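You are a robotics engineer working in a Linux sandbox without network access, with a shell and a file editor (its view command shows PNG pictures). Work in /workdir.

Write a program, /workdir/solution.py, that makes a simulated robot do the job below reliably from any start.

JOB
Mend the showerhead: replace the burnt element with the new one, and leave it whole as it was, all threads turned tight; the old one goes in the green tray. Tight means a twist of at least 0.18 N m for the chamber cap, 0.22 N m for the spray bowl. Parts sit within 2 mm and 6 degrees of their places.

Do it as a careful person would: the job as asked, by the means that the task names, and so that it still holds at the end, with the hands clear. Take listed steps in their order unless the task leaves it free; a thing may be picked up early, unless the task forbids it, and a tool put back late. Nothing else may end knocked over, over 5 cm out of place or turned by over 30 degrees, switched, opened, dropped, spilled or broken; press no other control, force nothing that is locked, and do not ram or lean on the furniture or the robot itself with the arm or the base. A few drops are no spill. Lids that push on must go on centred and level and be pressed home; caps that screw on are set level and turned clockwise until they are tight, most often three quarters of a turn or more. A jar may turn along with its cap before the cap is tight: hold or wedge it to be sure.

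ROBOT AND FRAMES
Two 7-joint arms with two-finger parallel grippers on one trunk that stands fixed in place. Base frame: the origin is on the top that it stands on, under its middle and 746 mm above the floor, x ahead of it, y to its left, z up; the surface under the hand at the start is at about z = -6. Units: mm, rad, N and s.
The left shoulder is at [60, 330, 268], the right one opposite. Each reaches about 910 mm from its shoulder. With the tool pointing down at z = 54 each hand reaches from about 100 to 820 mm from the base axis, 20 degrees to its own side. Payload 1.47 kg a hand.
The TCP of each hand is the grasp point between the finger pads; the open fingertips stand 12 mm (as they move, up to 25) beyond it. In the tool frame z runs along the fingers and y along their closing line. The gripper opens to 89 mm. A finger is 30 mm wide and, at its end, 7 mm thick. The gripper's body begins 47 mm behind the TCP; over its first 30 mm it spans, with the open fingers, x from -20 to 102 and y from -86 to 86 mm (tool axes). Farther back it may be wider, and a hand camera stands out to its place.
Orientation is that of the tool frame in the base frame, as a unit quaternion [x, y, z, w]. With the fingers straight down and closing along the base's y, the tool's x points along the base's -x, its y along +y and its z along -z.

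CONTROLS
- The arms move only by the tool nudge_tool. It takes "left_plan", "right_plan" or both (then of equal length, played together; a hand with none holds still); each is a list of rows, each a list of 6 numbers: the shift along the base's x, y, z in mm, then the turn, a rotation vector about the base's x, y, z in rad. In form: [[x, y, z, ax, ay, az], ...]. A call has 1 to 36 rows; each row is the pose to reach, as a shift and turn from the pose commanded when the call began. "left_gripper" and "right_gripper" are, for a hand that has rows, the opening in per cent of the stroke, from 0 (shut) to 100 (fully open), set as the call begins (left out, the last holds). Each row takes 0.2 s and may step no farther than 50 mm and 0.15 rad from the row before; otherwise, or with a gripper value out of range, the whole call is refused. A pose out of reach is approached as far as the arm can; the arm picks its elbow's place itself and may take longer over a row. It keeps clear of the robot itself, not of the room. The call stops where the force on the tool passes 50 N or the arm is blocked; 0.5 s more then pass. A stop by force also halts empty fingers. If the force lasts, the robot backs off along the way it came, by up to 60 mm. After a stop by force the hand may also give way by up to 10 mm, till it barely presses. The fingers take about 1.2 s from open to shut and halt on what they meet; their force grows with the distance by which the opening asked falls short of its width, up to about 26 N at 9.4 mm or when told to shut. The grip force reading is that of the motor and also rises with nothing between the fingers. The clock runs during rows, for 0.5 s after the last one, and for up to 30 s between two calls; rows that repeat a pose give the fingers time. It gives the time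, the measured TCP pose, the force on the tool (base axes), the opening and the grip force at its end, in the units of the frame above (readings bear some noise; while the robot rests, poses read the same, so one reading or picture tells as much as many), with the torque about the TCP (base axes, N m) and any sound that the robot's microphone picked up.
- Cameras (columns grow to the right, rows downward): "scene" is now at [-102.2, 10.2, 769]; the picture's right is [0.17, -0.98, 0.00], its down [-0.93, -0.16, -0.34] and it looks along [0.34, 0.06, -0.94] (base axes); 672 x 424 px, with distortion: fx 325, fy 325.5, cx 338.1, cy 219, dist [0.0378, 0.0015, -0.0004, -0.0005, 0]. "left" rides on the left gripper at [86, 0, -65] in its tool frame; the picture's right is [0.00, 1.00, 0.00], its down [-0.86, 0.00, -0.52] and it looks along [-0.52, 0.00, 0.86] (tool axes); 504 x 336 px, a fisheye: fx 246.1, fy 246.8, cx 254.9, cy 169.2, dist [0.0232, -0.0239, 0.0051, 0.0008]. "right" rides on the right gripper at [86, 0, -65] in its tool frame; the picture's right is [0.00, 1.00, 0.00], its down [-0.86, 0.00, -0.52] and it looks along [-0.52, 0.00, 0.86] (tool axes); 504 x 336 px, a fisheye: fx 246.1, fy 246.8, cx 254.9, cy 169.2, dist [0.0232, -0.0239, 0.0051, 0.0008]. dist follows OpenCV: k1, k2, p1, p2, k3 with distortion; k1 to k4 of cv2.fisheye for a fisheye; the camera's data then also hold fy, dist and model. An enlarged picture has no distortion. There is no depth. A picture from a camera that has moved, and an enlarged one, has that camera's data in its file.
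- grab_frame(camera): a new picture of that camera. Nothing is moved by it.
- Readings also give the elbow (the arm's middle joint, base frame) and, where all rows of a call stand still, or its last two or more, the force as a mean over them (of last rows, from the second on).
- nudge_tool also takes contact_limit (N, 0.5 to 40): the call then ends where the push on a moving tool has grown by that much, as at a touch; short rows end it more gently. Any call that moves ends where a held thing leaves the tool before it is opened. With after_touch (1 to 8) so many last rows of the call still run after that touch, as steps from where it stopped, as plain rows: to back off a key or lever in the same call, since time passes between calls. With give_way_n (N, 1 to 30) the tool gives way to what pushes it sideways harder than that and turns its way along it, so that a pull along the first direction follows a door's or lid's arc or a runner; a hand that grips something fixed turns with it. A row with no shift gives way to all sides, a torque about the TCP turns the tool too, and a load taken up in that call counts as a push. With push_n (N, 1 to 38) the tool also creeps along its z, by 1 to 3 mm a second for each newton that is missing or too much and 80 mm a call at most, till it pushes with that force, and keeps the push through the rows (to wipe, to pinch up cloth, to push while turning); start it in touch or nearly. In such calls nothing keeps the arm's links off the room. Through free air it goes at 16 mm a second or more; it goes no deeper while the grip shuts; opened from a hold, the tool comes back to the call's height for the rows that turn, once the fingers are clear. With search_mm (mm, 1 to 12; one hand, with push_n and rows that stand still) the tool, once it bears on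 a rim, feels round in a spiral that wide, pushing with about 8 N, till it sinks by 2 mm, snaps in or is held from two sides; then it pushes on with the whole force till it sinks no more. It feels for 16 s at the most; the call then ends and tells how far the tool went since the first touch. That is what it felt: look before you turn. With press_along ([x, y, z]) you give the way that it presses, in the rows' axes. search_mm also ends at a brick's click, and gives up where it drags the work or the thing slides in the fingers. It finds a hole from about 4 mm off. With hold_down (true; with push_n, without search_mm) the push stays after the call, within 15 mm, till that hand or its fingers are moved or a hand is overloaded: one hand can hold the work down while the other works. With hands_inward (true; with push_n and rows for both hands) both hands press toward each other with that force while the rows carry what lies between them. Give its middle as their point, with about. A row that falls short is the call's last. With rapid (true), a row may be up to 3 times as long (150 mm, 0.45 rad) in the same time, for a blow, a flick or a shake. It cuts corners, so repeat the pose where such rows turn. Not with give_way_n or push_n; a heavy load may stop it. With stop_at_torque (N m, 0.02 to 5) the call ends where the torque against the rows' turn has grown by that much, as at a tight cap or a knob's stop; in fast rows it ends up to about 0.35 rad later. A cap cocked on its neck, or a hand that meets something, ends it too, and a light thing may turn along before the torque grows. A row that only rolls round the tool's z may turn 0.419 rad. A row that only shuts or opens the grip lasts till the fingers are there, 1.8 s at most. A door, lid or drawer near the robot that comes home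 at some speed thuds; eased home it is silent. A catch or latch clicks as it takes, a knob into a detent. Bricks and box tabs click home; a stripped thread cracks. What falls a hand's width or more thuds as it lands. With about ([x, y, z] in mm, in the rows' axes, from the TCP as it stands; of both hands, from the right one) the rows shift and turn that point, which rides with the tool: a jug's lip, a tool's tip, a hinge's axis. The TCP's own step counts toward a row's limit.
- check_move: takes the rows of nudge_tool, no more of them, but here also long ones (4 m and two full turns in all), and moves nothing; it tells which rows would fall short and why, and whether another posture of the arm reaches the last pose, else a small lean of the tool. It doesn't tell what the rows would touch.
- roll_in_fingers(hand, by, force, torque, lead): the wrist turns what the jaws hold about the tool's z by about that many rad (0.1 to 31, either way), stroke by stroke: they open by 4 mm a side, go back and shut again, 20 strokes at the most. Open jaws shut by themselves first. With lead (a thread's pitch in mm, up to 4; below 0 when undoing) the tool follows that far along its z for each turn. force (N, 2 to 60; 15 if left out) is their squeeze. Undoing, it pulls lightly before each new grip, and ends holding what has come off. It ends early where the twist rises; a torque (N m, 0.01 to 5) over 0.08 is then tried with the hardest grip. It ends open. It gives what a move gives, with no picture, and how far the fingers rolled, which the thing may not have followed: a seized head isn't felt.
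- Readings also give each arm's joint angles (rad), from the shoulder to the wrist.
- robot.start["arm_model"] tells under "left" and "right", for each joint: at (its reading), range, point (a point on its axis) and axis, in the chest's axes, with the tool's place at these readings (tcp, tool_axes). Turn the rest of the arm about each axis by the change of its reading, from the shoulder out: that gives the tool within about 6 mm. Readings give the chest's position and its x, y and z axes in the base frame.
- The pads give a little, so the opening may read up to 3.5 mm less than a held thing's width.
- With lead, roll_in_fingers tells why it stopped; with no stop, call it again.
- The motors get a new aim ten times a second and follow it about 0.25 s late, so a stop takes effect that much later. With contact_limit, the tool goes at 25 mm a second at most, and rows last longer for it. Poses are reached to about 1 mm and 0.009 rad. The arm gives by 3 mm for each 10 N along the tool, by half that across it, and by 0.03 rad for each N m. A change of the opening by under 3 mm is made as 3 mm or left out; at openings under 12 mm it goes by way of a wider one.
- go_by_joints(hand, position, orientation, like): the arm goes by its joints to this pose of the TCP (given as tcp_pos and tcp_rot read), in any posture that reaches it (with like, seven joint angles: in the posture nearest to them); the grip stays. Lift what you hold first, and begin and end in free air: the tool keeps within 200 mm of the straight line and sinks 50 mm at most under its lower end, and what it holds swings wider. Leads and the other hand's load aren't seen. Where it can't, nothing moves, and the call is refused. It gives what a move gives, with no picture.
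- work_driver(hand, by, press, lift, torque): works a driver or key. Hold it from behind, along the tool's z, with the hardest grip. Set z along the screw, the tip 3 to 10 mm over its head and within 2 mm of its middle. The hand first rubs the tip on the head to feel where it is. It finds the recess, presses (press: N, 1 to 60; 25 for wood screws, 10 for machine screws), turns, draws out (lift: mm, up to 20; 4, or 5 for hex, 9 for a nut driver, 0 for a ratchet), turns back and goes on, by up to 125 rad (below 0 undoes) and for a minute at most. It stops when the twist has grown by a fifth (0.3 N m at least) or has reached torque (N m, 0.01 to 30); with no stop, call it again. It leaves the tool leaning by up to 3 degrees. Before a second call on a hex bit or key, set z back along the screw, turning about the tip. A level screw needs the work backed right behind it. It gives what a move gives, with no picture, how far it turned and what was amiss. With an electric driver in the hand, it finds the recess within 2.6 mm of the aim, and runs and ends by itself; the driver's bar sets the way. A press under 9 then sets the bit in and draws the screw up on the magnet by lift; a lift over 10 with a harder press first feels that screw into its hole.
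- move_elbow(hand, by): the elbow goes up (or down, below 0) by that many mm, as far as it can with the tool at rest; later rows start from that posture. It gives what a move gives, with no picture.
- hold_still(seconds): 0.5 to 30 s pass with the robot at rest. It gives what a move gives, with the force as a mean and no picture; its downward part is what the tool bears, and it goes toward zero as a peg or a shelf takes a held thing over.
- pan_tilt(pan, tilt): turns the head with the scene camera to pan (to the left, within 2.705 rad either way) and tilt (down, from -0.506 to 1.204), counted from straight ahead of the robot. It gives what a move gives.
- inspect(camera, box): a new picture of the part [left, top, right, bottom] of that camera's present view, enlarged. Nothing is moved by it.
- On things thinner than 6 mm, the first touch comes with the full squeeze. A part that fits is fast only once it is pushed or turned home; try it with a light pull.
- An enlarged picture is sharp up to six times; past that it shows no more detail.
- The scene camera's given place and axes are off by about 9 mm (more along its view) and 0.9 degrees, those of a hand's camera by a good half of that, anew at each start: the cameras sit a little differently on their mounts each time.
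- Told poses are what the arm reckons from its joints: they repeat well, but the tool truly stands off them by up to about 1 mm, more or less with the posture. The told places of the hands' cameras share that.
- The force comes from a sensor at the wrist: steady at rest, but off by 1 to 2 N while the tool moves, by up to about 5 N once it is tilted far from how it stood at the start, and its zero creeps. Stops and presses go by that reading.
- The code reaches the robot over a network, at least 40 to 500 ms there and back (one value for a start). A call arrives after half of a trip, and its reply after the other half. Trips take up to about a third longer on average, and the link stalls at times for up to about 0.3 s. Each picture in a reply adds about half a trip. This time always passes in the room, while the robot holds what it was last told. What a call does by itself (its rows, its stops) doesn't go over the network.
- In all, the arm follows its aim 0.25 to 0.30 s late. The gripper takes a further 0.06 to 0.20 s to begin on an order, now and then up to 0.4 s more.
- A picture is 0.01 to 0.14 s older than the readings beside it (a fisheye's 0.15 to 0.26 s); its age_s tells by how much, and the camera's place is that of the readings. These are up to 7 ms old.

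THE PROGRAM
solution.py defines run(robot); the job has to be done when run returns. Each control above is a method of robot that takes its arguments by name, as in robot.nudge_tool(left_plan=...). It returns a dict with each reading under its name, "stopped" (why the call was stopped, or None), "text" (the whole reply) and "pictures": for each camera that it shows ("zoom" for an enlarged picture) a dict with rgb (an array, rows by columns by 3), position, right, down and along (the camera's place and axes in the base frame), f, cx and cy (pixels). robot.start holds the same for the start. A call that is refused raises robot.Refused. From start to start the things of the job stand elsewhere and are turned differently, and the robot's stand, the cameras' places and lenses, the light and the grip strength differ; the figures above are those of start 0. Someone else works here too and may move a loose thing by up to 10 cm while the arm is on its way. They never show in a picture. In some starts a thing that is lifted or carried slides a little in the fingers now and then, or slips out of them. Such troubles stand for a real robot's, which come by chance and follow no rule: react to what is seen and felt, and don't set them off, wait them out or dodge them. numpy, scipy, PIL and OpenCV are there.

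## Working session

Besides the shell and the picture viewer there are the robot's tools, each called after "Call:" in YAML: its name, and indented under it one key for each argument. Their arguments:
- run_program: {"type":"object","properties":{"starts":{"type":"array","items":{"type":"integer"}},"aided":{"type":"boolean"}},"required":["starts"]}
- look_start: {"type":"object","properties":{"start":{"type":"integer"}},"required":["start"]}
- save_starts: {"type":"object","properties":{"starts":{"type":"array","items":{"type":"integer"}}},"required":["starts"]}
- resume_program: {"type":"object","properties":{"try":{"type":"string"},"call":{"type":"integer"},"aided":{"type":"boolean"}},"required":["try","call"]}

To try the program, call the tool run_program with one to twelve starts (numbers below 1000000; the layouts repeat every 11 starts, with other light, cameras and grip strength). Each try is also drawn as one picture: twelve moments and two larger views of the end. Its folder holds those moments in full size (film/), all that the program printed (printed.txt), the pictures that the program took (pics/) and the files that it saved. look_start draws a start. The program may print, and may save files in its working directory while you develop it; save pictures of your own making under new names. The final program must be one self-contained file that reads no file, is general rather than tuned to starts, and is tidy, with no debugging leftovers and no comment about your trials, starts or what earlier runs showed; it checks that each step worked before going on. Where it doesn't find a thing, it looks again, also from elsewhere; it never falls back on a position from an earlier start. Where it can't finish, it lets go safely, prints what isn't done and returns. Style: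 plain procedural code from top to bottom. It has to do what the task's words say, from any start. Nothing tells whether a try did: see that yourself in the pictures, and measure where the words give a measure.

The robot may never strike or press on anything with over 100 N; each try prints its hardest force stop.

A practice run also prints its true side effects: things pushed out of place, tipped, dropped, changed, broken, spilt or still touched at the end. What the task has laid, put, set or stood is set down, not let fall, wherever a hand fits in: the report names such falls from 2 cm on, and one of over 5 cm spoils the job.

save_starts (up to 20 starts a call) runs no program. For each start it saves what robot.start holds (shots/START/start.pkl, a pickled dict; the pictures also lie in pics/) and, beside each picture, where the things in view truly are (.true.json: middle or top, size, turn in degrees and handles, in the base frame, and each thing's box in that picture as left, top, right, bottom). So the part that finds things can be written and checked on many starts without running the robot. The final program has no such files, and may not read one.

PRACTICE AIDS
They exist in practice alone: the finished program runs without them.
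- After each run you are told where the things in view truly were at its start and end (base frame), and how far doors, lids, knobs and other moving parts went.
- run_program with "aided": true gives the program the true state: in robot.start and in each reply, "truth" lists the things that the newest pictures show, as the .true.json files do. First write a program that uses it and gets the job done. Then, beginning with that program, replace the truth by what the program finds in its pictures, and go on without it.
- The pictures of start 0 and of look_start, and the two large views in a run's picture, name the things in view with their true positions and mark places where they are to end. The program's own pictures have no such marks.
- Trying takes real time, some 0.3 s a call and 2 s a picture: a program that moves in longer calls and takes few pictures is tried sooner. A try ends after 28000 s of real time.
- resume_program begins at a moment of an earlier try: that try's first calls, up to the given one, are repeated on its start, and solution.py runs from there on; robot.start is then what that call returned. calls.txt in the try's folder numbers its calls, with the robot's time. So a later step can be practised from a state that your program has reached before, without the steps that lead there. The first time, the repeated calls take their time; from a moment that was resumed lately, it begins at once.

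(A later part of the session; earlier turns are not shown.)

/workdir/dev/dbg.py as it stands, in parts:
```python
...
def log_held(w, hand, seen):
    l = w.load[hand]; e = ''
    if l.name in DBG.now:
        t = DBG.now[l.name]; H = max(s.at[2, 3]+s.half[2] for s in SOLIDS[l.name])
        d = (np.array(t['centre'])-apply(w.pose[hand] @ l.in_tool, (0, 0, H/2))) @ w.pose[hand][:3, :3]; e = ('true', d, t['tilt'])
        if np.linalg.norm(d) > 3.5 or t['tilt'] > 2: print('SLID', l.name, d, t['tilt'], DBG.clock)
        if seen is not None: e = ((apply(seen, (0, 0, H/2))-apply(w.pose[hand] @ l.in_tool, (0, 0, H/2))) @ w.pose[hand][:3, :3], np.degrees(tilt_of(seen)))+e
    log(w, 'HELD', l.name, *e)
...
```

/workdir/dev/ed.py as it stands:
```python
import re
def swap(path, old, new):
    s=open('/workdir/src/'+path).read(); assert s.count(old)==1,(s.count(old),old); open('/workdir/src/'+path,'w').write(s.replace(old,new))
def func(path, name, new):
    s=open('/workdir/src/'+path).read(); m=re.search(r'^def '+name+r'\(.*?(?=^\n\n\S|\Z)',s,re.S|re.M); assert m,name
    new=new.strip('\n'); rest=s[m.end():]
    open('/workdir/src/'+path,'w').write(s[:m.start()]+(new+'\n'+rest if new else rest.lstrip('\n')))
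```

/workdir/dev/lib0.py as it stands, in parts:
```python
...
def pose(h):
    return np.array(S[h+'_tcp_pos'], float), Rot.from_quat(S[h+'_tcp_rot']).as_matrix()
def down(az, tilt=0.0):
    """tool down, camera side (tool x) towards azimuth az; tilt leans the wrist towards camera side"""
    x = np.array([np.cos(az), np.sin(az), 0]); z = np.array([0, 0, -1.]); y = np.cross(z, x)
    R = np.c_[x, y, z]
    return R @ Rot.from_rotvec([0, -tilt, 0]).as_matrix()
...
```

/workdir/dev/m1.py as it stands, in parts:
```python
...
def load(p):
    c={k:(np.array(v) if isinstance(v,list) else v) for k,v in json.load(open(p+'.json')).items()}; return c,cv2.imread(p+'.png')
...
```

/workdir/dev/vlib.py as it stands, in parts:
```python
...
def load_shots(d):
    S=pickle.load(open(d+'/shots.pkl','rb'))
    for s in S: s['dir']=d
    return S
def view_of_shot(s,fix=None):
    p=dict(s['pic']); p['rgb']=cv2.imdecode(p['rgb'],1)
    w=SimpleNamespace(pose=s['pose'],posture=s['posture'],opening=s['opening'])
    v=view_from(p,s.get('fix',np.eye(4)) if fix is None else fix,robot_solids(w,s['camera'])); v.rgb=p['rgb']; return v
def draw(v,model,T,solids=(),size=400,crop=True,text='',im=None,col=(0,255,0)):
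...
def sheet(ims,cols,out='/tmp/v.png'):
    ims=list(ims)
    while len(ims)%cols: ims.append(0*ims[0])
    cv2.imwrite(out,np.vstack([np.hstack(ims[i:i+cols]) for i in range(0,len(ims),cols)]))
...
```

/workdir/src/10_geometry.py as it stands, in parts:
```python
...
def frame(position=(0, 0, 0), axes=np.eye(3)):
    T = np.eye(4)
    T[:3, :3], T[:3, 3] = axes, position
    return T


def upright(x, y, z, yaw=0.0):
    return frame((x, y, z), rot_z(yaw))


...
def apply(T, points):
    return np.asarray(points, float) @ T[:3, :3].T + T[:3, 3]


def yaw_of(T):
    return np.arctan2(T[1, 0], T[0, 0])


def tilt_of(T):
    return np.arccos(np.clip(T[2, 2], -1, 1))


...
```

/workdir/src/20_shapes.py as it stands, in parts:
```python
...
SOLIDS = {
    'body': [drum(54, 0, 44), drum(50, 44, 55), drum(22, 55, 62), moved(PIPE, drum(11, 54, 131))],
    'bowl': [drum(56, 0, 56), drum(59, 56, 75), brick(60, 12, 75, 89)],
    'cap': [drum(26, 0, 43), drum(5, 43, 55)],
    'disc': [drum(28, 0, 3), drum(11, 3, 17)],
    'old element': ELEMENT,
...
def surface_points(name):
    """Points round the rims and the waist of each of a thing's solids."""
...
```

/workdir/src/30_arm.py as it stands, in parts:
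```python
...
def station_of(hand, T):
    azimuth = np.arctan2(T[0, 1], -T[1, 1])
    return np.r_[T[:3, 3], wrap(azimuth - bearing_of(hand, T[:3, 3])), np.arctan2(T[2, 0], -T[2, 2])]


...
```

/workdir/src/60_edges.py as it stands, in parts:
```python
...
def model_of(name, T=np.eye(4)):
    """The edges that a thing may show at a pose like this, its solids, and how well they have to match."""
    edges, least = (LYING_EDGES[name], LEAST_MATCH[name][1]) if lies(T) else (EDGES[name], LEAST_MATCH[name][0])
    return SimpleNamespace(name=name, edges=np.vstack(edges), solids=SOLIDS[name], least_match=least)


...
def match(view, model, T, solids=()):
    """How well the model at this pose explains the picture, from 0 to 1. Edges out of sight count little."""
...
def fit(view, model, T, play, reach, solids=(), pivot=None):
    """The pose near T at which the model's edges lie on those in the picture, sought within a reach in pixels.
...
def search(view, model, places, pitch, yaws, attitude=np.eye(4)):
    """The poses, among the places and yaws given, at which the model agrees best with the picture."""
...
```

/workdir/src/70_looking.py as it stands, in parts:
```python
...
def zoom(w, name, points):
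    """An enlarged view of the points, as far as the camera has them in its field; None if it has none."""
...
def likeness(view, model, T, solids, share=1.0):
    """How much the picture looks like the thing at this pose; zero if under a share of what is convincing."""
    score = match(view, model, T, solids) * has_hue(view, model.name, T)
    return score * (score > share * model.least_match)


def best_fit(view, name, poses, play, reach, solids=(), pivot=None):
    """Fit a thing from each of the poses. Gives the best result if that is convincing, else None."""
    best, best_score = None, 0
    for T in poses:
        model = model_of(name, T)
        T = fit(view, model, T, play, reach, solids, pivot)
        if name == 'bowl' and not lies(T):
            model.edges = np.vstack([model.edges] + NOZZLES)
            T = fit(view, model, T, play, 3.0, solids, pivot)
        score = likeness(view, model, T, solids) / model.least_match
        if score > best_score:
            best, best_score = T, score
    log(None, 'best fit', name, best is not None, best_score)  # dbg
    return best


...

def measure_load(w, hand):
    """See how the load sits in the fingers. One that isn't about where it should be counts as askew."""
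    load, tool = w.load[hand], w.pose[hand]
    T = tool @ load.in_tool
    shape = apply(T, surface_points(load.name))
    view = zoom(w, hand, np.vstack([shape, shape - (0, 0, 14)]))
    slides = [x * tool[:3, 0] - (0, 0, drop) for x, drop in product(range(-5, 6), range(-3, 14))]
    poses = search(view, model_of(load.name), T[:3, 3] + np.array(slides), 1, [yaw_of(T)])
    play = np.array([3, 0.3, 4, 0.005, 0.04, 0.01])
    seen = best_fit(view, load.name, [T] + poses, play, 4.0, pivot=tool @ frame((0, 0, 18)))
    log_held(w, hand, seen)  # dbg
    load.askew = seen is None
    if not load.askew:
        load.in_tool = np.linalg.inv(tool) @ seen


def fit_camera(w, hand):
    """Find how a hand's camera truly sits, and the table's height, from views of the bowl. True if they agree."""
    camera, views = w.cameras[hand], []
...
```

```bash
cd /workdir && ls runs/041_start97/pics | grep png | sed -n '30,200p' | tr '\n' ' '; python3 - <<'E'
from PIL import Image, ImageDraw
import glob,os
ids=[319,329,338,342,343,355,358,361,366,372,403,406,414,417,525,526]
W,H=400,290
im=Image.new('RGB',(W*4,H*4))
for k,i in enumerate(ids):
    f=f'/workdir/runs/041_start97/pics/{i:03d}_zoom.png'
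    if not os.path.exists(f): continue
    p=Image.open(f).convert('RGB'); p.thumbnail((W,H)); ImageDraw.Draw(p).text((3,3),str(i),fill=(255,255,0)); im.paste(p,(W*(k%4),H*(k//4)))
im.save('/tmp/v.png')
E
```

```text
078_zoom.png 081_zoom.png 086_zoom.png 087_zoom.png 094_zoom.png 095_zoom.png 096_zoom.png 097_zoom.png 099_zoom.png 104_zoom.png 105_zoom.png 109_zoom.png 110_zoom.png 119_zoom.png 124_zoom.png 125_zoom.png 128_zoom.png 129_zoom.png 135_zoom.png 136_zoom.png 142_zoom.png 147_zoom.png 158_zoom.png 163_zoom.png 167_zoom.png 170_zoom.png 173_zoom.png 179_zoom.png 192_zoom.png 218_zoom.png 262_zoom.png 269_zoom.png 274_zoom.png 284_zoom.png 291_zoom.png 297_zoom.png 328_zoom.png 333_zoom.png 337_zoom.png 349_zoom.png 360_zoom.png 361_zoom.png 366_zoom.png 377_zoom.png 380_zoom.png 386_zoom.png 390_zoom.png 391_zoom.png 392_zoom.png 394_zoom.png 395_zoom.png 396_zoom.png 397_zoom.png 401_zoom.png 402_zoom.png 403_zoom.png 404_zoom.png 406_zoom.png 409_zoom.png 413_zoom.png 414_zoom.png 415_zoom.png 418_zoom.png 419_zoom.png 425_zoom.png 426_zoom.png 431_zoom.png 432_zoom.png 434_zoom.png 435_zoom.png 436_zoom.png 437_zoom.png 438_zoom.png 453_zoom.png 454_zoom.png 458_zoom.png 462_zoom.png 463_zoom.png 470_zoom.png 473_zoom.png 474_zoom.png 476_zoom.png 477_zoom.png 478_zoom.png 479_zoom.png 480_zoom.png 481_zoom.png 483_zoom.png 484_zoom.png 485_zoom.png 488_zoom.png 489_zoom.png 490_zoom.png 491_zoom.png 492_zoom.png 494_zoom.png 495_zoom.png 498_zoom.png 499_zoom.png 500_zoom.png 503_zoom.png 504_zoom.png 506_zoom.png 514_zoom.png 515_zoom.png 518_zoom.png 519_zoom.png 520_zoom.png 521_zoom.png 523_zoom.png 524_zoom.png 533_zoom.png 534_zoom.png 535_zoom.png 538_zoom.png 539_zoom.png 540_zoom.png 542_zoom.png 548_zoom.png 551_zoom.png 554_zoom.png 555_zoom.png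 557_zoom.png 558_zoom.png 559_zoom.png 560_zoom.png 566_zoom.png 567_zoom.png 569_zoom.png 570_zoom.png 571_zoom.png 572_zoom.png 573_zoom.png 574_zoom.png 575_zoom.png 576_zoom.png 578_zoom.png 579_zoom.png 580_zoom.png 581_zoom.png 582_zoom.png 583_zoom.png 584_zoom.png 585_zoom.png 586_zoom.png 591_zoom.png 592_zoom.png 
```

View /tmp/v.png

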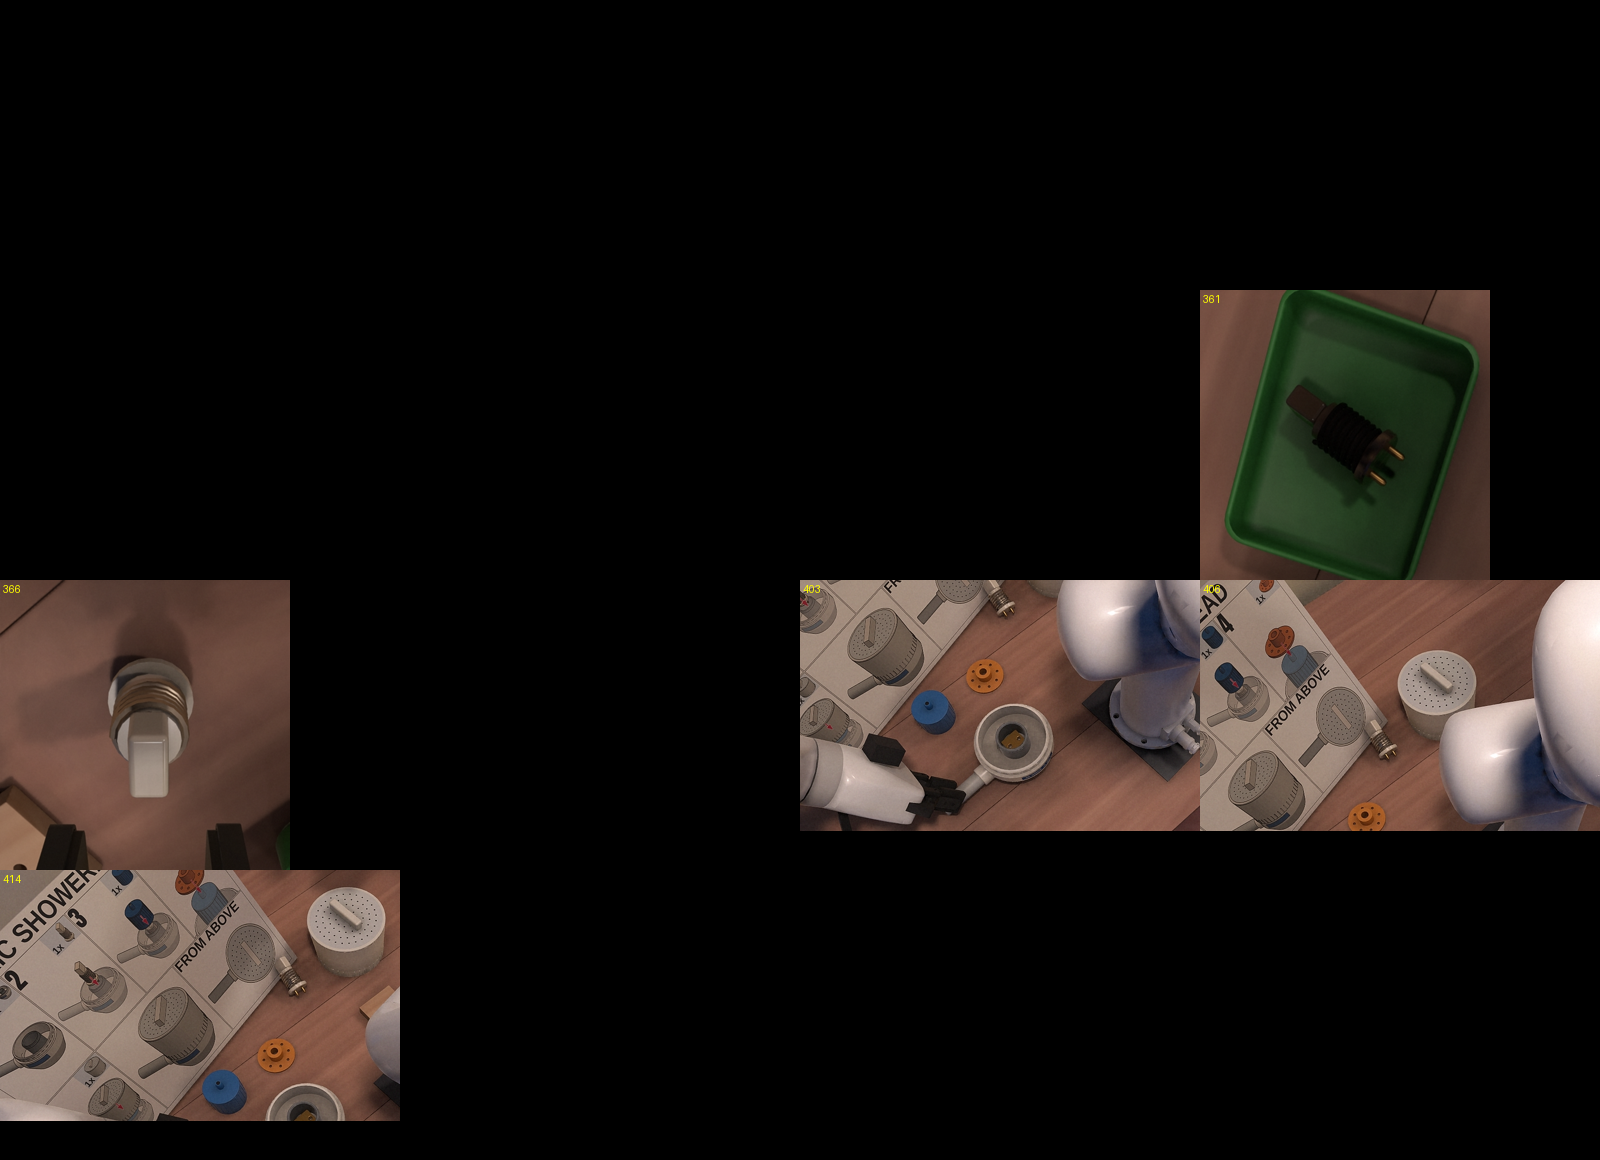

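```bash
cd /workdir && cat > dev/pics.py <<'E'
import sys
from PIL import Image, ImageDraw
d=sys.argv[1]; ids=[int(a) for a in sys.argv[2:]]
W,H=360,300
im=Image.new('RGB',(W*4,H*((len(ids)+3)//4)))
for k,i in enumerate(ids):
    p=Image.open(f'/workdir/runs/{d}/pics/{i:03d}_zoom.png').convert('RGB'); p.thumbnail((W,H)); ImageDraw.Draw(p).text((3,3),str(i),fill=(255,255,0)); im.paste(p,(W*(k%4),H*(k//4)))
im.save('/tmp/v.png')
E
python3 dev/pics.py 041_start97 366 377 380 386 390 391 392 394; for i in 366 377 380 386 390 391; do python3 -c "
import json;d=json.load(open('/workdir/runs/041_start97/pics/${i}_zoom.json'));print($i,[round(x) for x in d['position']],[round(x,2) for x in d['along']])"; done
```

```text
366 [294, -526, 193] [-0.39, 0.34, -0.85]
377 [241, -154, 217] [-0.52, 0.03, -0.85]
380 [406, -285, 204] [-0.52, 0.01, -0.85]
386 [405, -285, 194] [-0.52, 0.01, -0.86]
390 [405, -284, 194] [-0.52, 0.01, -0.85]
391 [405, -284, 194] [-0.52, 0.01, -0.85]
```

View /tmp/v.png

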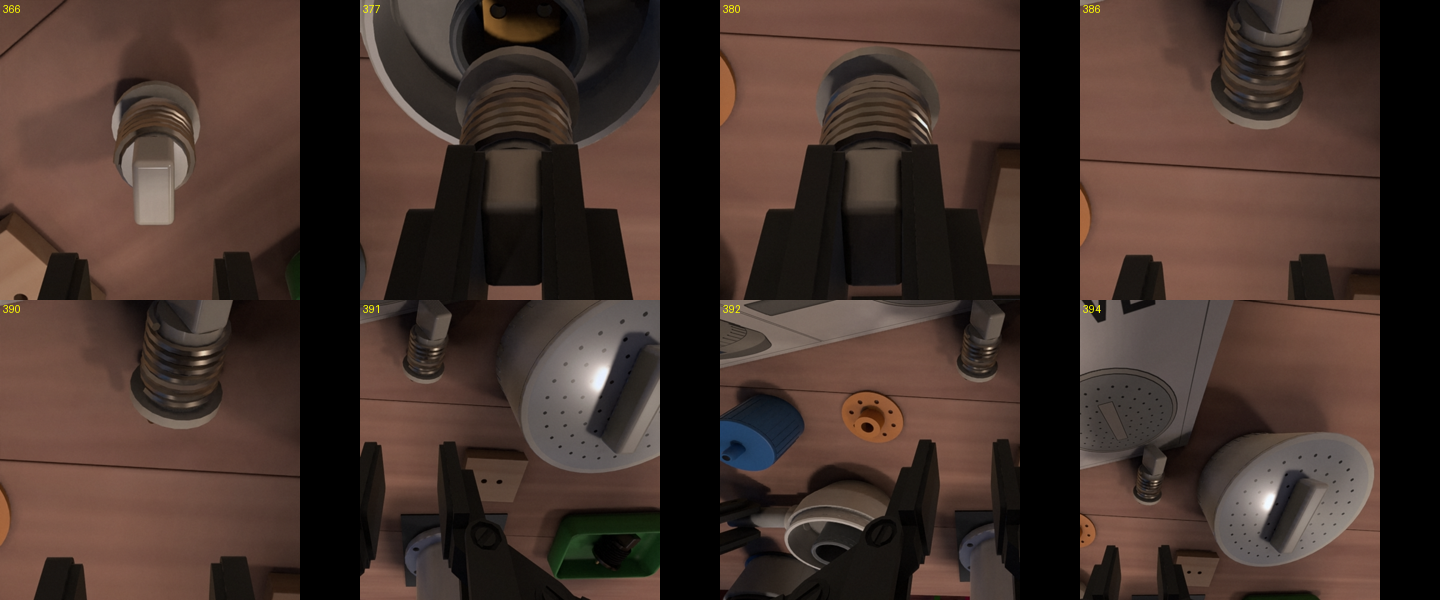

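```bash
cd /workdir && cat dev/vlib.py; for n in "new element" cap disc bowl; do echo "$n:"; for d in runs/03[3-9]_* runs/040_*; do [ -f $d/log.txt ] && grep -B1 "HELD $n" $d/log.txt | grep "best fit" | awk '{print $NF}'; done | sort -n | head -40 | tr '\n' ' '; echo; done
```

```text
import pickle,glob,time,sys
for f in sorted(glob.glob('/workdir/src/*.py')): exec(open(f).read())
np.set_printoptions(precision=2, suppress=True, linewidth=200)
exec(open('/workdir/dev/dbg.py').read().split('def note_truth')[0].replace("open('log.txt', 'w')","sys.stdout"))
def load_shots(d):
    S=pickle.load(open(d+'/shots.pkl','rb'))
    for s in S: s['dir']=d
    return S
def view_of_shot(s,fix=None):
    p=dict(s['pic']); p['rgb']=cv2.imdecode(p['rgb'],1)
    w=SimpleNamespace(pose=s['pose'],posture=s['posture'],opening=s['opening'])
    v=view_from(p,s.get('fix',np.eye(4)) if fix is None else fix,robot_solids(w,s['camera'])); v.rgb=p['rgb']; return v
def draw(v,model,T,solids=(),size=400,crop=True,text='',im=None,col=(0,255,0)):
    pts,n=outline(v,model,T); seen=in_sight(v,pts,solids); px=project(v,pts)
    if crop:
        c=(px.min(0)+px.max(0))/2; h=(px.max(0)-px.min(0)).max()*0.62
    else: h=max(v.rgb.shape)/2; c=np.array([h,h])
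    k=size/2/h; M=np.array([[k,0,size/2-k*c[0]],[0,k,size/2-k*c[1]]])
    if im is None:
        im=cv2.warpAffine(v.rgb[...,::-1].copy(),M,(size,size),flags=cv2.INTER_CUBIC); im=(255*(im/max(np.percentile(im,99.5),1)).clip(0,1)**0.8).astype(np.uint8)
    q=px*k+M[:,2]
    for p,m,s in zip(q,n,seen):
        t=np.array([-m[1],m[0]])*2
        cv2.line(im,tuple(((p-t)*16).astype(int).tolist()),tuple(((p+t)*16).astype(int).tolist()),col if s else (0,0,255),1,cv2.LINE_AA,4)
    cv2.putText(im,text,(3,14),0,0.45,(0,255,255),1); return im
def sheet(ims,cols,out='/tmp/v.png'):
    ims=list(ims)
    while len(ims)%cols: ims.append(0*ims[0])
    cv2.imwrite(out,np.vstack([np.hstack(ims[i:i+cols]) for i in range(0,len(ims),cols)]))
def offline_fix(S,hand):
    V=[]
    for s in S:
        if s['tag']=='spot bowl' and s['camera']==hand and s['doubt']>1 and s['radius']<=30:
            v=view_of_shot(s,np.eye(4)); T=true_pose(s['truth']['bowl']); m=model_of({'bowl':np.eye(4)})
            pl=T[:3,3]+np.array(list(product(np.arange(-20,21,1.2),np.arange(-20,21,1.2),[0])))
            F=best_fit(v,'bowl',search(v,m,pl,1.2,[yaw_of(T)])[:3],np.array([10,10,12,.03,.03,.1]),4)
            if F is not None: V.append((v.pose,np.linalg.inv(v.pose)@F))
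    if len(V)<4: return None
    tb=true_table(S)
    def mis(x):
        rows=[np.r_[b[:3,3]-x[6:9],b[:2,2],wrap(yaw_of(b)-x[9],np.pi)] for b in [t@from_step(x[:6])@s for t,s in V[-5:]]]
        return np.r_[np.ravel(rows/np.repeat([.4,.004],3)),x[:6]/np.repeat([5,.008],3),(x[8]-tb-44.7)/.2]
    return from_step(least_squares(mis,np.r_[np.zeros(6),T[:3,3],yaw_of(T)]).x[:6])
def true_table(S):
    t=S[3]['truth']; return (t['body']['foot_top_z'][0]+t['bowl']['centre'][2]-89.4+t['bowl']['foot_top_z'][1]-133.8)/3
def world_of(s):
    return SimpleNamespace(pose=s['pose'],posture=s['posture'],opening=s['opening'],things=dict(s['things']),mounted=s['mounted'],table=s['table'],load={h:SimpleNamespace(**l) for h,l in s['load'].items()},cameras={s['camera']:SimpleNamespace(doubt=s['doubt'])})
new element:
0 0 0 0 0 0 1.01 1.09 1.11 1.12 1.12 1.13 1.14 1.15 1.16 1.17 1.17 1.2 1.2 1.2 1.21 1.21 1.23 1.25 1.27 1.27 1.27 1.31 1.33 1.34 1.36 1.37 1.38 1.38 1.42 1.42 1.46 1.48 1.55 1.59 
cap:
1.73 1.82 1.83 1.84 1.85 1.86 1.87 1.88 1.9 1.92 1.92 1.94 1.94 1.97 1.98 1.99 1.99 2.02 2.02 2.02 2.03 2.04 2.09 2.1 2.1 2.11 2.13 2.13 2.13 2.14 2.14 2.14 2.14 2.15 2.17 2.17 2.17 2.17 2.18 2.19 
disc:
0 1.32 1.34 1.82 2.01 2.04 2.05 2.08 2.08 2.12 2.13 2.14 2.15 2.15 2.18 2.2 2.22 2.24 2.26 2.26 2.26 2.28 2.33 2.33 2.33 2.34 2.35 2.35 2.38 2.39 2.39 2.41 2.43 2.43 2.44 2.44 2.44 2.45 2.45 2.45 
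bowl:
0 0 0 0 0 0 0 0 1.81 2.23 2.23 2.27 2.28 2.3 2.31 2.33 2.34 2.35 2.36 2.39 2.39 2.39 2.4 2.4 2.4 2.41 2.41 2.41 2.41 2.41 2.41 2.42 2.42 2.42 2.42 2.42 2.43 2.43 2.44 2.44 
```

```bash
cd /workdir && cat > dev/h0.py <<'E'
exec(open('/workdir/dev/vlib.py').read())
import os
out=[]
for d in sorted(glob.glob('/workdir/runs/0[234]*_start*')):
    if not os.path.exists(d+'/shots.pkl'): continue
    try: S=load_shots(d)
    except Exception as e: continue
    for s in S:
        if s['tag'].startswith('measure_load') and 'load' in s and s['camera'] in s['load'] and 'posture' in s: out.append(s)
pickle.dump(out,open('/tmp/held.pkl','wb'))
import collections
print(collections.Counter(s['load'][s['camera']]['name'] for s in out))
E
python3 dev/h0.py; cat > dev/h1.py <<'E'
exec(open('/workdir/dev/vlib.py').read())
log=lambda *a: None
S=[s for s in pickle.load(open('/tmp/held.pkl','rb')) if s['load'][s['camera']]['name']=='new element']
R=[]
for s in S:
    hand=s['camera']; l=SimpleNamespace(**s['load'][hand]); tool=s['pose'][hand]; T=tool@l.in_tool; v=view_of_shot(s); m=model_of(l.name)
    slides = [x * tool[:3, 0] - (0, 0, drop) for x, drop in product(range(-5, 6), range(-3, 14))]
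    poses = search(v, m, T[:3, 3] + np.array(slides), 1, [yaw_of(T)])
    play = np.array([3, 0.3, 4, 0.005, 0.04, 0.01])
    F=[fit(v,m,P,play,4.0,(),tool@frame((0,0,18))) for P in [T]+poses]; sc=[match(v,m,P) for P in F]; B=F[np.argmax(sc)]
    t=s['truth'][l.name]; e=(apply(B,(0,0,31))-t['centre'])@tool[:3,:3]; e0=(apply(T,(0,0,31))-t['centre'])@tool[:3,:3]
    R.append((max(sc),s['dir'][14:],s['call'],e,e0,t['tilt'],round(station_of(hand,tool)[4],2),draw(v,m,B,size=300,text=f"{s['dir'][14:]} {max(sc):.2f}")))
R.sort(key=lambda r:r[0])
for r in R: print(round(r[0],2),*r[1:-1])
sheet([r[-1] for r in R[:15]],5)
E
python3 dev/h1.py
```

```text
Counter({'cap': 169, 'bowl': 162, 'disc': 139, 'new element': 81, 'old element': 4})
0.38 039_start71 395 [0.81 0.11 2.33] [0.77 0.42 1.18] 1 0.3
0.4 040_start73 425 [-3.97 -0.74  8.13] [-1.48 -1.25  1.54] 1 0.3
0.47 039_start71 390 [-0.51  0.47  1.84] [-1.15  0.3   0.57] 2 0.31
0.48 037_start61 289 [-4.09 -0.29  3.71] [ 0.26 -0.39  1.71] 1 0.0
0.49 037_start61 286 [ 0.1  -0.05  0.33] [ 0.13 -0.45  1.31] 1 -0.0
0.5 037_start60 259 [-0.35  0.83  0.46] [-1.58  1.08  0.8 ] 0 -0.0
0.51 034_start42 366 [-3.67 -0.29  2.47] [ 0.09 -0.38  0.64] 0 -0.01
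0.52 032_start55 258 [-3.67 -0.1   3.7 ] [-0.22  0.02  1.51] 0 -0.0
0.54 029_start20 350 [-5.23 -0.22  5.02] [ 0.4  -0.19  1.96] 0 0.01
0.54 037_start56 341 [-5.7  -0.58  6.55] [-1.12 -0.64 -8.07] 1 -0.01
0.56 040_start79 456 [-4.7  -0.32  4.98] [-5.35 -0.45  5.17] 2 0.3
0.56 040_start73 428 [-1.78 -1.09  2.27] [-1.32 -1.22  0.97] 1 0.3
0.56 039_start11 355 [-1.68  0.22  2.71] [-1.8  -0.22  1.9 ] 1 0.3
0.56 029_start31 361 [-1.03 -0.45 -1.66] [-2.48 -0.39  0.02] 1 -0.02
0.56 029_start31 348 [ 1.8  -0.29 -2.79] [ 0.09 -0.17  1.49] 0 0.0
0.56 032_start42 335 [ 0.28  0.01 -0.37] [-0.2  -0.41  0.37] 0 -0.0
0.56 032_start33 254 [-3.95 -0.53  3.86] [ 0.1  -0.4   0.91] 0 -0.01
0.57 037_start60 262 [-3.98  0.9   4.44] [-0.17  1.    1.19] 0 0.0
0.57 037_start61 307 [-0.75  0.38  1.26] [ 0.01 -0.01  1.41] 0 -0.01
0.57 039_start71 419 [ 1.14 -0.47  0.35] [ 0.61 -0.24  1.99] 0 0.01
0.58 028_start21 272 [0.65 0.49 0.49] [ 0.69  0.58 -0.1 ] 1 -0.01
0.58 037_start60 354 [-11.95   1.49   8.94] [-2.34  1.12  0.58] 2 0.55
0.58 037_start60 365 [-11.17   1.58   9.21] [-12.08   1.56   9.89] 2 0.55
0.58 040_start73 451 [-1.39 -0.49  3.17] [-2.09 -0.28  4.16] 3 -0.02
0.59 026_start15 307 [0.34 0.98 0.96] [-0.39  0.88  1.48] 0 -0.0
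0.59 030_start34 275 [ 0.5  -0.44  0.22] [-0.11 -1.05  1.24] 1 -0.01
0.59 027_start23 252 [-0.36  0.06  1.  ] [-1.26  0.29  2.37] 1 0.0
0.6 029_start28 300 [-1.17  0.31 -1.65] [-0.08  0.32  0.81] 1 -0.01
0.6 030_start36 275 [-5.3   0.28  5.02] [-0.5   0.28  1.23] 1 -0.0
0.6 034_start8 352 [1.04 0.28 0.49] [ 0.08 -0.05  1.65] 0 -0.0
0.6 037_start45 275 [-4.27 -0.54  3.46] [-0.12 -0.45 -0.27] 0 -0.01
0.6 040_start73 447 [-1.85  0.42  3.88] [ 0.94  0.08 -8.41] 2 0.0
0.6 032_start45 281 [-0.44 -0.65  1.75] [ 0.81 -1.05  0.72] 0 0.01
0.61 037_start58 272 [-0.01  0.07  2.61] [-0.14  0.04  2.32] 1 0.01
0.61 037_start56 345 [-5.39  0.57  6.65] [-5.05  0.27  6.14] 2 -0.02
0.61 032_start48 356 [0.83 0.21 1.19] [0.04 0.21 1.49] 0 -0.0
0.61 028_start28 326 [-0.8   0.02 -0.6 ] [-0.17 -0.27  1.91] 0 0.0
0.61 040_start79 453 [-5.11  0.19  5.67] [ 0.14 -0.06  2.1 ] 2 0.29
0.61 026_start11 228 [0.57 0.04 0.24] [-0.5   0.22  1.22] 0 -0.0
0.62 032_start44 255 [-0.22 -0.1   0.11] [-0.51 -0.36  0.66] 0 0.0
0.62 032_start33 258 [-4.33  0.33  3.99] [-3.62  0.09  4.16] 1 -0.01
0.62 032_start50 276 [-1.18 -0.7   2.44] [-1.29 -0.84  1.62] 0 -0.0
0.62 037_start59 349 [ 0.49 -0.23  1.67] [ 0.2  -0.47  1.59] 0 0.0
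0.63 030_start36 283 [-0.98  0.84  0.97] [-0.51  1.04  0.45] 1 -0.0
0.63 028_start27 240 [-0.14  0.69  0.36] [-0.85  0.93  0.96] 0 -0.01
0.63 039_start13 584 [1.45 0.4  0.18] [ 0.35  0.67 -0.73] 0 0.0
0.63 039_start13 556 [-2.17 -0.41  2.4 ] [ 0.19 -0.3   0.09] 2 0.0
0.64 037_start65 297 [ 1.31  0.33 -1.43] [0.24 0.4  0.03] 0 0.0
0.64 032_start43 283 [-0.33 -0.33  1.35] [-0.99  0.25  1.44] 1 -0.0
0.65 030_start35 308 [0.39 0.19 1.54] [0.21 0.33 2.21] 1 0.0
0.65 038_start70 373 [-0.84 -0.2   2.36] [-0.52 -0.61  0.37] 1 -0.01
0.65 032_start49 258 [-0.38  0.43  2.12] [-1.07  0.34  1.95] 0 -0.01
0.66 030_start36 279 [0.05 1.01 0.15] [-5.42  0.83  4.73] 1 -0.02
0.66 030_start37 336 [-0.84 -0.22  2.34] [-0.43 -0.38  0.86] 0 -0.0
0.67 029_start30 314 [0.49 0.28 1.37] [0.2  0.42 1.3 ] 0 -0.0
0.67 029_start31 357 [-2.71 -0.56  0.13] [ 2.06 -0.9  -3.29] 0 -0.0
0.67 039_start69 436 [-2.74 -0.04  3.29] [-1.12 -0.21  1.31] 0 0.3
0.67 027_start27 239 [0.15 0.03 0.56] [-0.8   0.33  1.43] 1 0.0
0.67 030_start32 285 [-0.1   0.12  0.32] [-0.27  0.28  0.57] 0 -0.0
0.67 037_start57 312 [-0.3  -0.4   2.02] [-0.67 -0.1   1.89] 0 0.0
0.68 038_start75 382 [-1.34  0.31  1.6 ] [-0.43 -0.07  0.88] 0 -0.0
0.68 038_start68 319 [-0.25  0.52  1.4 ] [-0.24  0.34  1.96] 0 -0.0
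0.69 040_start66 376 [-0.11  0.19  1.4 ] [-1.17  0.42  1.56] 1 0.3
0.69 037_start63 294 [0.53 0.21 1.13] [0.53 0.28 1.33] 1 0.0
0.69 032_start47 267 [-1.01 -1.21  3.44] [-0.23 -0.76  2.06] 1 0.0
0.69 029_start20 360 [-0.64  0.23  2.07] [-4.72 -0.47  4.71] 1 -0.0
0.69 027_start25 242 [-0.59 -0.18  1.74] [ 0.94 -0.43  0.39] 1 0.0
0.7 026_start19 264 [-0.23 -0.36  1.19] [-0.71 -0.42  0.86] 1 -0.01
0.71 028_start29 280 [-1.13  0.11  2.23] [-1.45  0.14  2.06] 0 0.3
0.71 040_start77 323 [-2.6   0.48  2.53] [-1.36 -0.05  0.64] 0 0.3
0.71 039_start67 376 [-1.27  0.85  2.89] [-1.79  1.11  2.8 ] 1 0.3
0.73 040_start81 402 [-1.01  0.    2.02] [-0.8   0.1   2.04] 1 0.31
0.73 026_start13 418 [2.42 0.3  0.3 ] [1.79 0.73 1.24] 0 0.0
0.74 035_start40 286 [-1.78  0.37  1.4 ] [-1.18  0.89  1.09] 1 0.3
0.75 029_start29 286 [-1.52 -0.21  1.48] [-1.19 -0.53  0.36] 0 0.3
0.77 030_start40 279 [-1.95 -0.39  1.88] [-1.78 -0.32  1.64] 0 0.31
0.77 037_start62 284 [ 0.02 -0.4   0.15] [-0.49 -0.4   0.5 ] 1 0.3
0.8 039_start69 440 [-2.6   0.26  4.28] [-2.14  0.21  3.04] 1 0.28
0.81 037_start51 289 [-0.86  0.04  3.88] [-1.74 -0.02  3.67] 0 0.3
0.83 038_start62 285 [ 0.22 -0.04  0.62] [-0.39  0.01  0.93] 0 0.29
0.88 040_start76 507 [-0.92 -0.06  2.23] [-1.68  0.13  2.26] 1 0.3
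```

View /tmp/v.png

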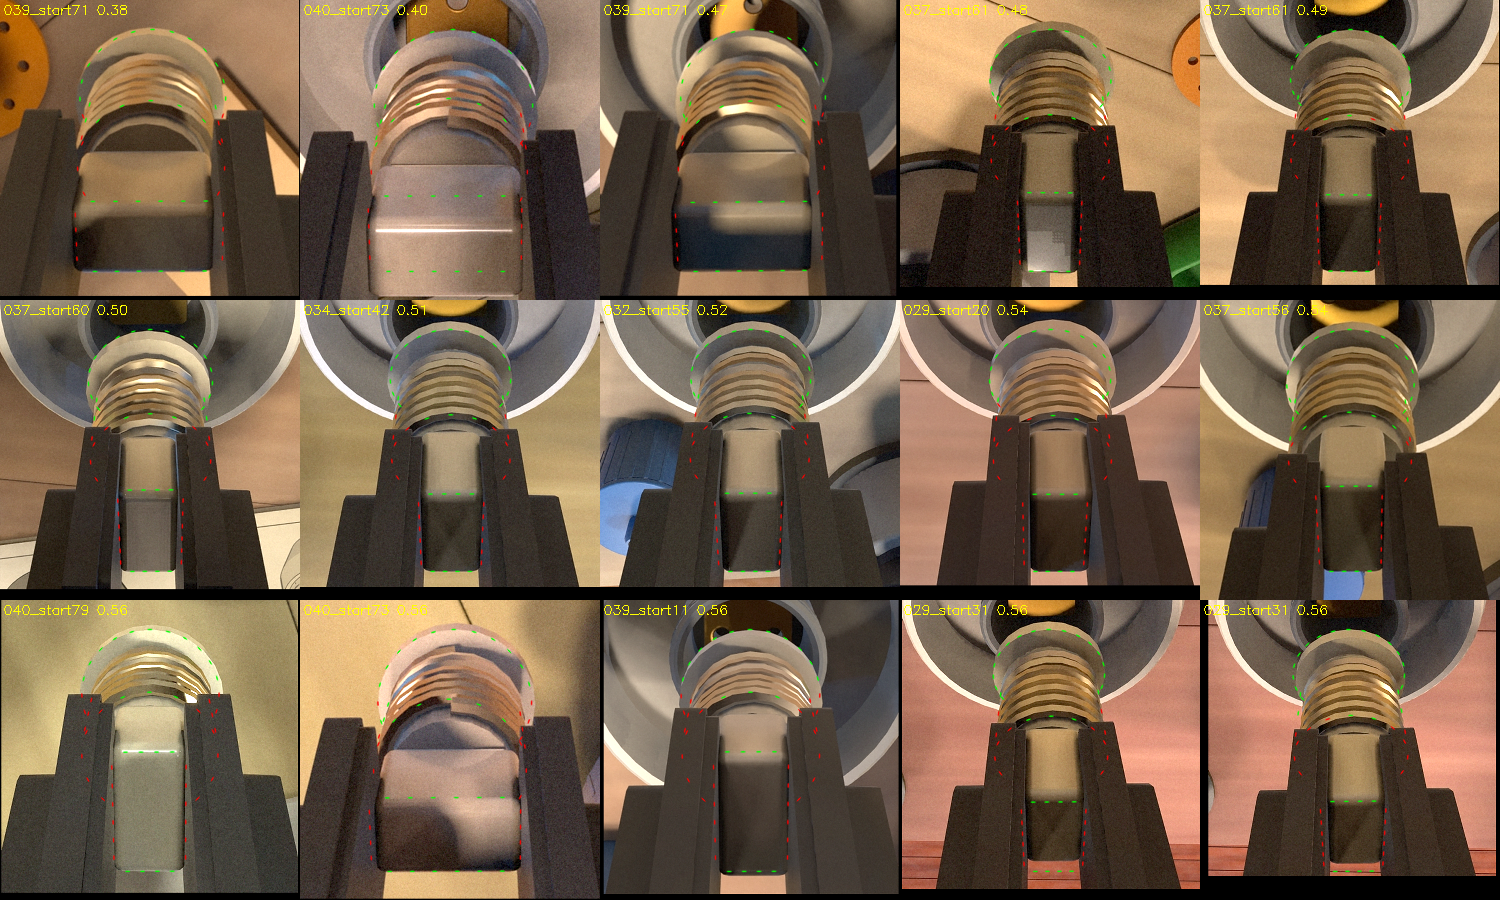

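```bash
cd /workdir && cat > dev/h2.py <<'E'
exec(open('/workdir/dev/vlib.py').read())
log=lambda *a: None
ALL=pickle.load(open('/tmp/held.pkl','rb'))
def run_variant(name,xs,play,edges=None,verbose=False):
    R=[]
    for s in ALL:
        hand=s['camera']; l=SimpleNamespace(**s['load'][hand])
        if l.name!=name or l.name not in s['truth']: continue
        tool=s['pose'][hand]; T=tool@l.in_tool; m=model_of(l.name); t=s['truth'][l.name]
        H = max(q.at[2, 3]+q.half[2] for q in SOLIDS[l.name])
        e0=(apply(T,(0,0,H/2))-t['centre'])
        if t['tilt']>6 or np.abs(e0[:2]).max()>3.2: continue
        if 'v' not in s: s['v']=view_of_shot(s)
        v=s['v']
        if edges is not None: m.edges=np.vstack(edges)
        slides = [x * tool[:3, 0] - (0, 0, drop) for x, drop in product(xs, np.arange(-3, 14,1 if len(xs)>1 else .5))]
        poses = search(v, m, T[:3, 3] + np.array(slides), 1, [yaw_of(T)])
        pivot=upright(*apply(tool,(0,0,18)),yaw_of(tool))
        F=[fit(v,m,P,np.array(play),4.0,(),pivot) for P in [T]+poses]; sc=[match(v,m,P) for P in F]; B=F[np.argmax(sc)]
        e=(apply(B,(0,0,H/2))-t['centre'])@pivot[:3,:3]; e0=e0@pivot[:3,:3]
        R.append((max(sc),*e,*e0,np.degrees(tilt_of(B))))
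        if verbose and (np.abs(e).max()>2.6 or max(sc)<.5 or abs(e0[2])>4): print('   ',s['dir'][14:],s['call'],np.array(sc),e,e0,t['tilt'])
    R=np.array(R)
    print(name,len(R),'score',np.percentile(R[:,0],[0,5,50]),'x',np.percentile(R[:,1],[0,5,50,95,100]),'z',np.percentile(R[:,3],[0,5,50,95,100]),'tilt',np.percentile(R[:,7],[50,100]),'| prior x',np.percentile(R[:,4],[5,50,95]),'z',np.percentile(R[:,6],[5,50,95]))
if __name__=='__main__':
  for name in ('new element','cap','disc','bowl'):
    run_variant(name,range(-5,6),[3, 0.3, 4, 0.005, 0.04, 0.01])
    run_variant(name,[0],[0.3, 0.3, 4, 0.005, 0.02, 0.01],verbose=name=='new element')
    for s in ALL: s.pop('v',None)
E
python3 dev/h2.py
```

```text
new element 76 score [0.37 0.49 0.62] x [-5.75 -4.52 -0.35  1.3   2.41] z [-14.2   -5.33  -1.65   0.81   2.78] tilt [0.58 2.39] | prior x [-1.6  -0.29  0.91] z [-3.28 -1.32  0.39]
    028_start29 280 [0.71 0.71] [-0.53 -0.11 -2.74] [-0.78 -0.14 -2.39] 0
    029_start20 350 [0.47 0.46] [-0.16 -0.21 -1.82] [ 0.41  0.2  -1.95] 0
    029_start28 300 [0.49 0.41] [-0.01 -0.34 -0.35] [-0.08 -0.32 -0.81] 1
    032_start55 258 [0.49 0.46] [ 0.04 -0.26 -1.08] [-0.23 -0.02 -1.51] 0
    037_start51 289 [0.49 0.78] [ 0.1  -0.08 -4.56] [-0.56  0.01 -4.02] 0
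    037_start56 341 [0.09 0.64] [-1.38  0.05 -2.38] [-1.06  0.61  8.08] 1
    037_start60 259 [0.42 0.42] [-1.37 -0.92 -1.42] [-1.58 -1.08 -0.79] 0
    037_start60 262 [0.46 0.47] [-0.03 -0.59 -1.41] [-0.17 -1.   -1.19] 0
    037_start61 286 [0.41 0.5 ] [ 0.18  0.02 -0.23] [ 0.12  0.45 -1.31] 1
    039_start67 376 [0.58 0.57] [-1.25 -1.01 -3.43] [-0.9  -1.11 -3.21] 1
    039_start69 440 [0.8 0.8] [-1.   -0.23 -4.12] [-1.22 -0.22 -3.51] 1
    039_start71 390 [0.15 0.48] [-0.38 -0.2  -2.35] [-0.92 -0.3  -0.89] 2
    039_start71 395 [0.14 0.36] [ 1.25 -0.15 -1.95] [ 1.09 -0.42 -0.9 ] 1
    040_start73 425 [0.43 0.41] [-0.84  0.91 -2.31] [-0.96  1.25 -1.91] 1
    040_start73 428 [0.37 0.55] [-1.05  1.11 -2.72] [-0.98  1.22 -1.31] 1
    040_start73 447 [0.07 0.46] [ 1.18 -0.61  1.41] [ 0.91 -0.08  8.42] 2
    040_start73 451 [0.58 0.57] [-2.01  0.48 -3.87] [-2.16  0.31 -4.13] 3
    040_start76 507 [0.58 0.79] [-0.75  0.05 -3.71] [-0.94 -0.12 -2.66] 1
    040_start79 453 [0.24 0.13] [ 0.43  0.2  -1.87] [ 0.75  0.06 -1.97] 2
    040_start79 456 [0.56 0.56] [-3.11  0.34 -6.35] [-3.6   0.47 -6.51] 2
new element 76 score [0.24 0.45 0.59] x [-3.11 -1.39 -0.13  1.04  2.09] z [-6.35 -3.75 -1.28  0.53  2.54] tilt [0.32 1.74] | prior x [-1.6  -0.29  0.91] z [-3.28 -1.32  0.39]
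cap 165 score [0.52 0.65 0.76] x [-2.04 -1.64 -0.8   0.06  1.27] z [-2.15 -1.54 -0.52  0.52  3.36] tilt [0.33 1.33] | prior x [-1.97 -0.69  0.63] z [-2.3  -0.83  4.21]
cap 165 score [0.52 0.64 0.76] x [-2.   -1.61 -0.77  0.31  1.6 ] z [-2.19 -1.54 -0.54  0.62  2.72] tilt [0.32 1.91] | prior x [-1.97 -0.69  0.63] z [-2.3  -0.83  4.21]
disc 139 score [0.29 0.65 0.84] x [-2.04 -1.67 -0.83  0.38  2.92] z [-2.59 -1.53 -0.48  0.84  2.03] tilt [0.21 1.08] | prior x [-2.09 -0.99  0.17] z [-2.4  -1.35  0.08]
disc 139 score [0.34 0.66 0.84] x [-2.17 -1.74 -0.9   0.19  1.63] z [-2.62 -1.69 -0.58  0.73  1.83] tilt [0.2  0.77] | prior x [-2.09 -0.99  0.17] z [-2.4  -1.35  0.08]
bowl 155 score [0.67 0.74 0.86] x [-1.86 -1.1  -0.31  0.76  0.95] z [-3.89 -2.73 -1.46 -0.37  1.23] tilt [0.3  2.18] | prior x [-1.16 -0.13  0.9 ] z [-3.13 -1.33  4.12]
bowl 155 score [0.65 0.74 0.86] x [-1.75 -1.03 -0.29  0.69  0.96] z [-3.88 -2.76 -1.46 -0.37  1.24] tilt [0.31 2.8 ] | prior x [-1.16 -0.13  0.9 ] z [-3.13 -1.33  4.12]
```

```bash
cd /workdir && cat > /tmp/e.py <<'E'
exec(open('/workdir/dev/ed.py').read())
func('70_looking.py','measure_load','''
def measure_load(w, hand):
    """See how the load sits in the fingers. One that isn't about where it should be counts as askew.
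    Of an element too little shows to tell more than how far it has slid down."""
    load, tool = w.load[hand], w.pose[hand]
    T, pivot = tool @ load.in_tool, upright(*apply(tool, (0, 0, 18)), yaw_of(tool))
    leeway, swing, share = (0, 0.02, 0.7) if 'element' in load.name else (5, 0.04, 1.0)
    shape = apply(T, surface_points(load.name))
    view = zoom(w, hand, np.vstack([shape, shape - (0, 0, 14)]))
    slides = [pivot[:3, :3] @ (x, 0, -drop) for x, drop in product(range(-leeway, leeway + 1), range(-3, 14))]
    poses = search(view, model_of(load.name), T[:3, 3] + np.array(slides), 1, [yaw_of(T)])
    play = np.array([0.3 + leeway / 2, 0.3, 4, 0.005, swing, 0.01])
    seen = best_fit(view, load.name, [T] + poses, play, 4.0, pivot=pivot, share=share)
    log_held(w, hand, seen)  # dbg
    load.askew = seen is None and leeway > 0
    if seen is not None:
        load.in_tool = np.linalg.inv(tool) @ seen
''')
swap('70_looking.py','def best_fit(view, name, poses, play, reach, solids=(), pivot=None):','def best_fit(view, name, poses, play, reach, solids=(), pivot=None, share=1.0):')
swap('70_looking.py','score = likeness(view, model, T, solids) / model.least_match','score = likeness(view, model, T, solids, share) / model.least_match')
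E
python3 /tmp/e.py; python3 - <<'E'
import glob,collections,numpy as np,re
D=collections.defaultdict(list)
for d in sorted(glob.glob('/workdir/runs/03[2-9]_*')+glob.glob('/workdir/runs/040_*')):
    try: L=open(d+'/log.txt').read().split('\n')
    except: continue
    for a,b in zip(L,L[1:]):
        m=re.search(r'best fit (.*) (True|False) (\S+)',a)
        if m and m[2]=='True':
            k=b.split()[2] if len(b.split())>2 else ''
            if k in('SEEN','SEAT') and 'ASTRAY' not in b: D[m[1],k].append(float(m[3]))
for k in sorted(D): print(k,len(D[k]),np.sort(D[k])[:10],np.median(D[k]))
E
echo; grep -h "SEAT.*None" runs/03[2-9]_*/log.txt runs/040_*/log.txt | awk '{print $4,$5}' | sort | uniq -c; grep -B1 "HELD bowl" runs/03[3-9]_*/log.txt runs/040_*/log.txt | grep -A1 "False" | cut -c1-150;  grep -B1 "HELD disc" runs/03[3-9]_*/log.txt runs/040_*/log.txt | grep -A1 "False" | cut -c1-150
```

```text
('block', 'SEEN') 53 [0.98 0.98 0.99 0.99 0.99 0.99 0.99 0.99 1.3  1.38] 1.4
('body', 'SEEN') 235 [0.77 0.79 0.81 0.83 0.85 0.85 1.23 1.72 1.72 1.82] 2.1
('bowl', 'SEAT') 27 [2.   2.01 2.04 2.05 2.08 2.09 2.09 2.09 2.09 2.1 ] 2.14
('bowl', 'SEEN') 791 [0.5  0.5  0.5  0.51 0.53 0.53 0.54 0.54 0.55 0.55] 2.08
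('cap', 'SEAT') 36 [1.3  1.37 1.38 1.41 1.42 1.55 1.56 1.67 1.89 1.9 ] 2.255
('cap', 'SEEN') 134 [0.77 0.79 0.8  0.8  0.81 0.83 0.83 0.84 1.9  1.93] 2.39
('disc', 'SEAT') 27 [1.9  2.04 2.15 2.18 2.19 2.24 2.29 2.3  2.3  2.3 ] 2.35
('disc', 'SEEN') 123 [0.74 0.76 0.81 0.82 0.84 0.85 0.86 0.9  1.78 1.88] 2.42
('leaflet', 'SEEN') 108 [0.79 0.83 0.86 0.86 0.87 0.89 0.89 0.89 0.89 0.89] 1.71
('new element', 'SEAT') 32 [1.05 1.1  1.16 1.26 1.27 1.27 1.28 1.29 1.29 1.29] 1.44
('new element', 'SEEN') 102 [0.56 0.71 0.72 0.72 0.73 0.73 0.73 0.73 0.74 0.76] 1.46
('tray', 'SEEN') 128 [0.88 0.89 0.9  0.91 0.93 0.93 0.95 0.96 1.51 1.52] 1.83

      1 new element
runs/034_start45/log.txt-159  300.7 best fit bowl False 0
runs/034_start45/log.txt:159  300.7 HELD bowl true [ 44.48   0.   -20.45] 71
--
runs/034_start45/log.txt-234  434.8 best fit bowl False 0
runs/034_start45/log.txt:234  434.8 HELD bowl true [-23.22   0.02   4.7 ] 34
--
runs/034_start45/log.txt-239  443.0 best fit bowl False 0
runs/034_start45/log.txt:239  443.0 HELD bowl true [-22.72  -0.22   4.62] 35
--
runs/034_start45/log.txt-245  457.8 best fit bowl False 0
runs/034_start45/log.txt:245  457.8 HELD bowl true [-22.08   0.12   9.06] 33
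--
runs/034_start45/log.txt-253  474.0 best fit bowl False 0
runs/034_start45/log.txt:253  474.0 HELD bowl true [-22.28  -0.44   8.7 ] 33
--
runs/034_start45/log.txt-259  488.6 best fit bowl False 0
runs/034_start45/log.txt:259  488.6 HELD bowl true [-20.    -0.22  13.49] 30
--
runs/035_start45/log.txt-161  304.1 best fit bowl False 0
runs/035_start45/log.txt:161  304.1 HELD bowl true [34.65  0.02 -9.26] 42
--
runs/037_start56/log.txt-199  376.6 best fit bowl False 0
runs/037_start56/log.txt:199  376.6 HELD bowl true [-0.71 -0.56 -2.29] 1
runs/039_start73/log.txt-175  289.3 best fit disc False 0
runs/039_start73/log.txt:175  289.3 HELD disc true [ 0.77 -0.51 -1.25] 0
```

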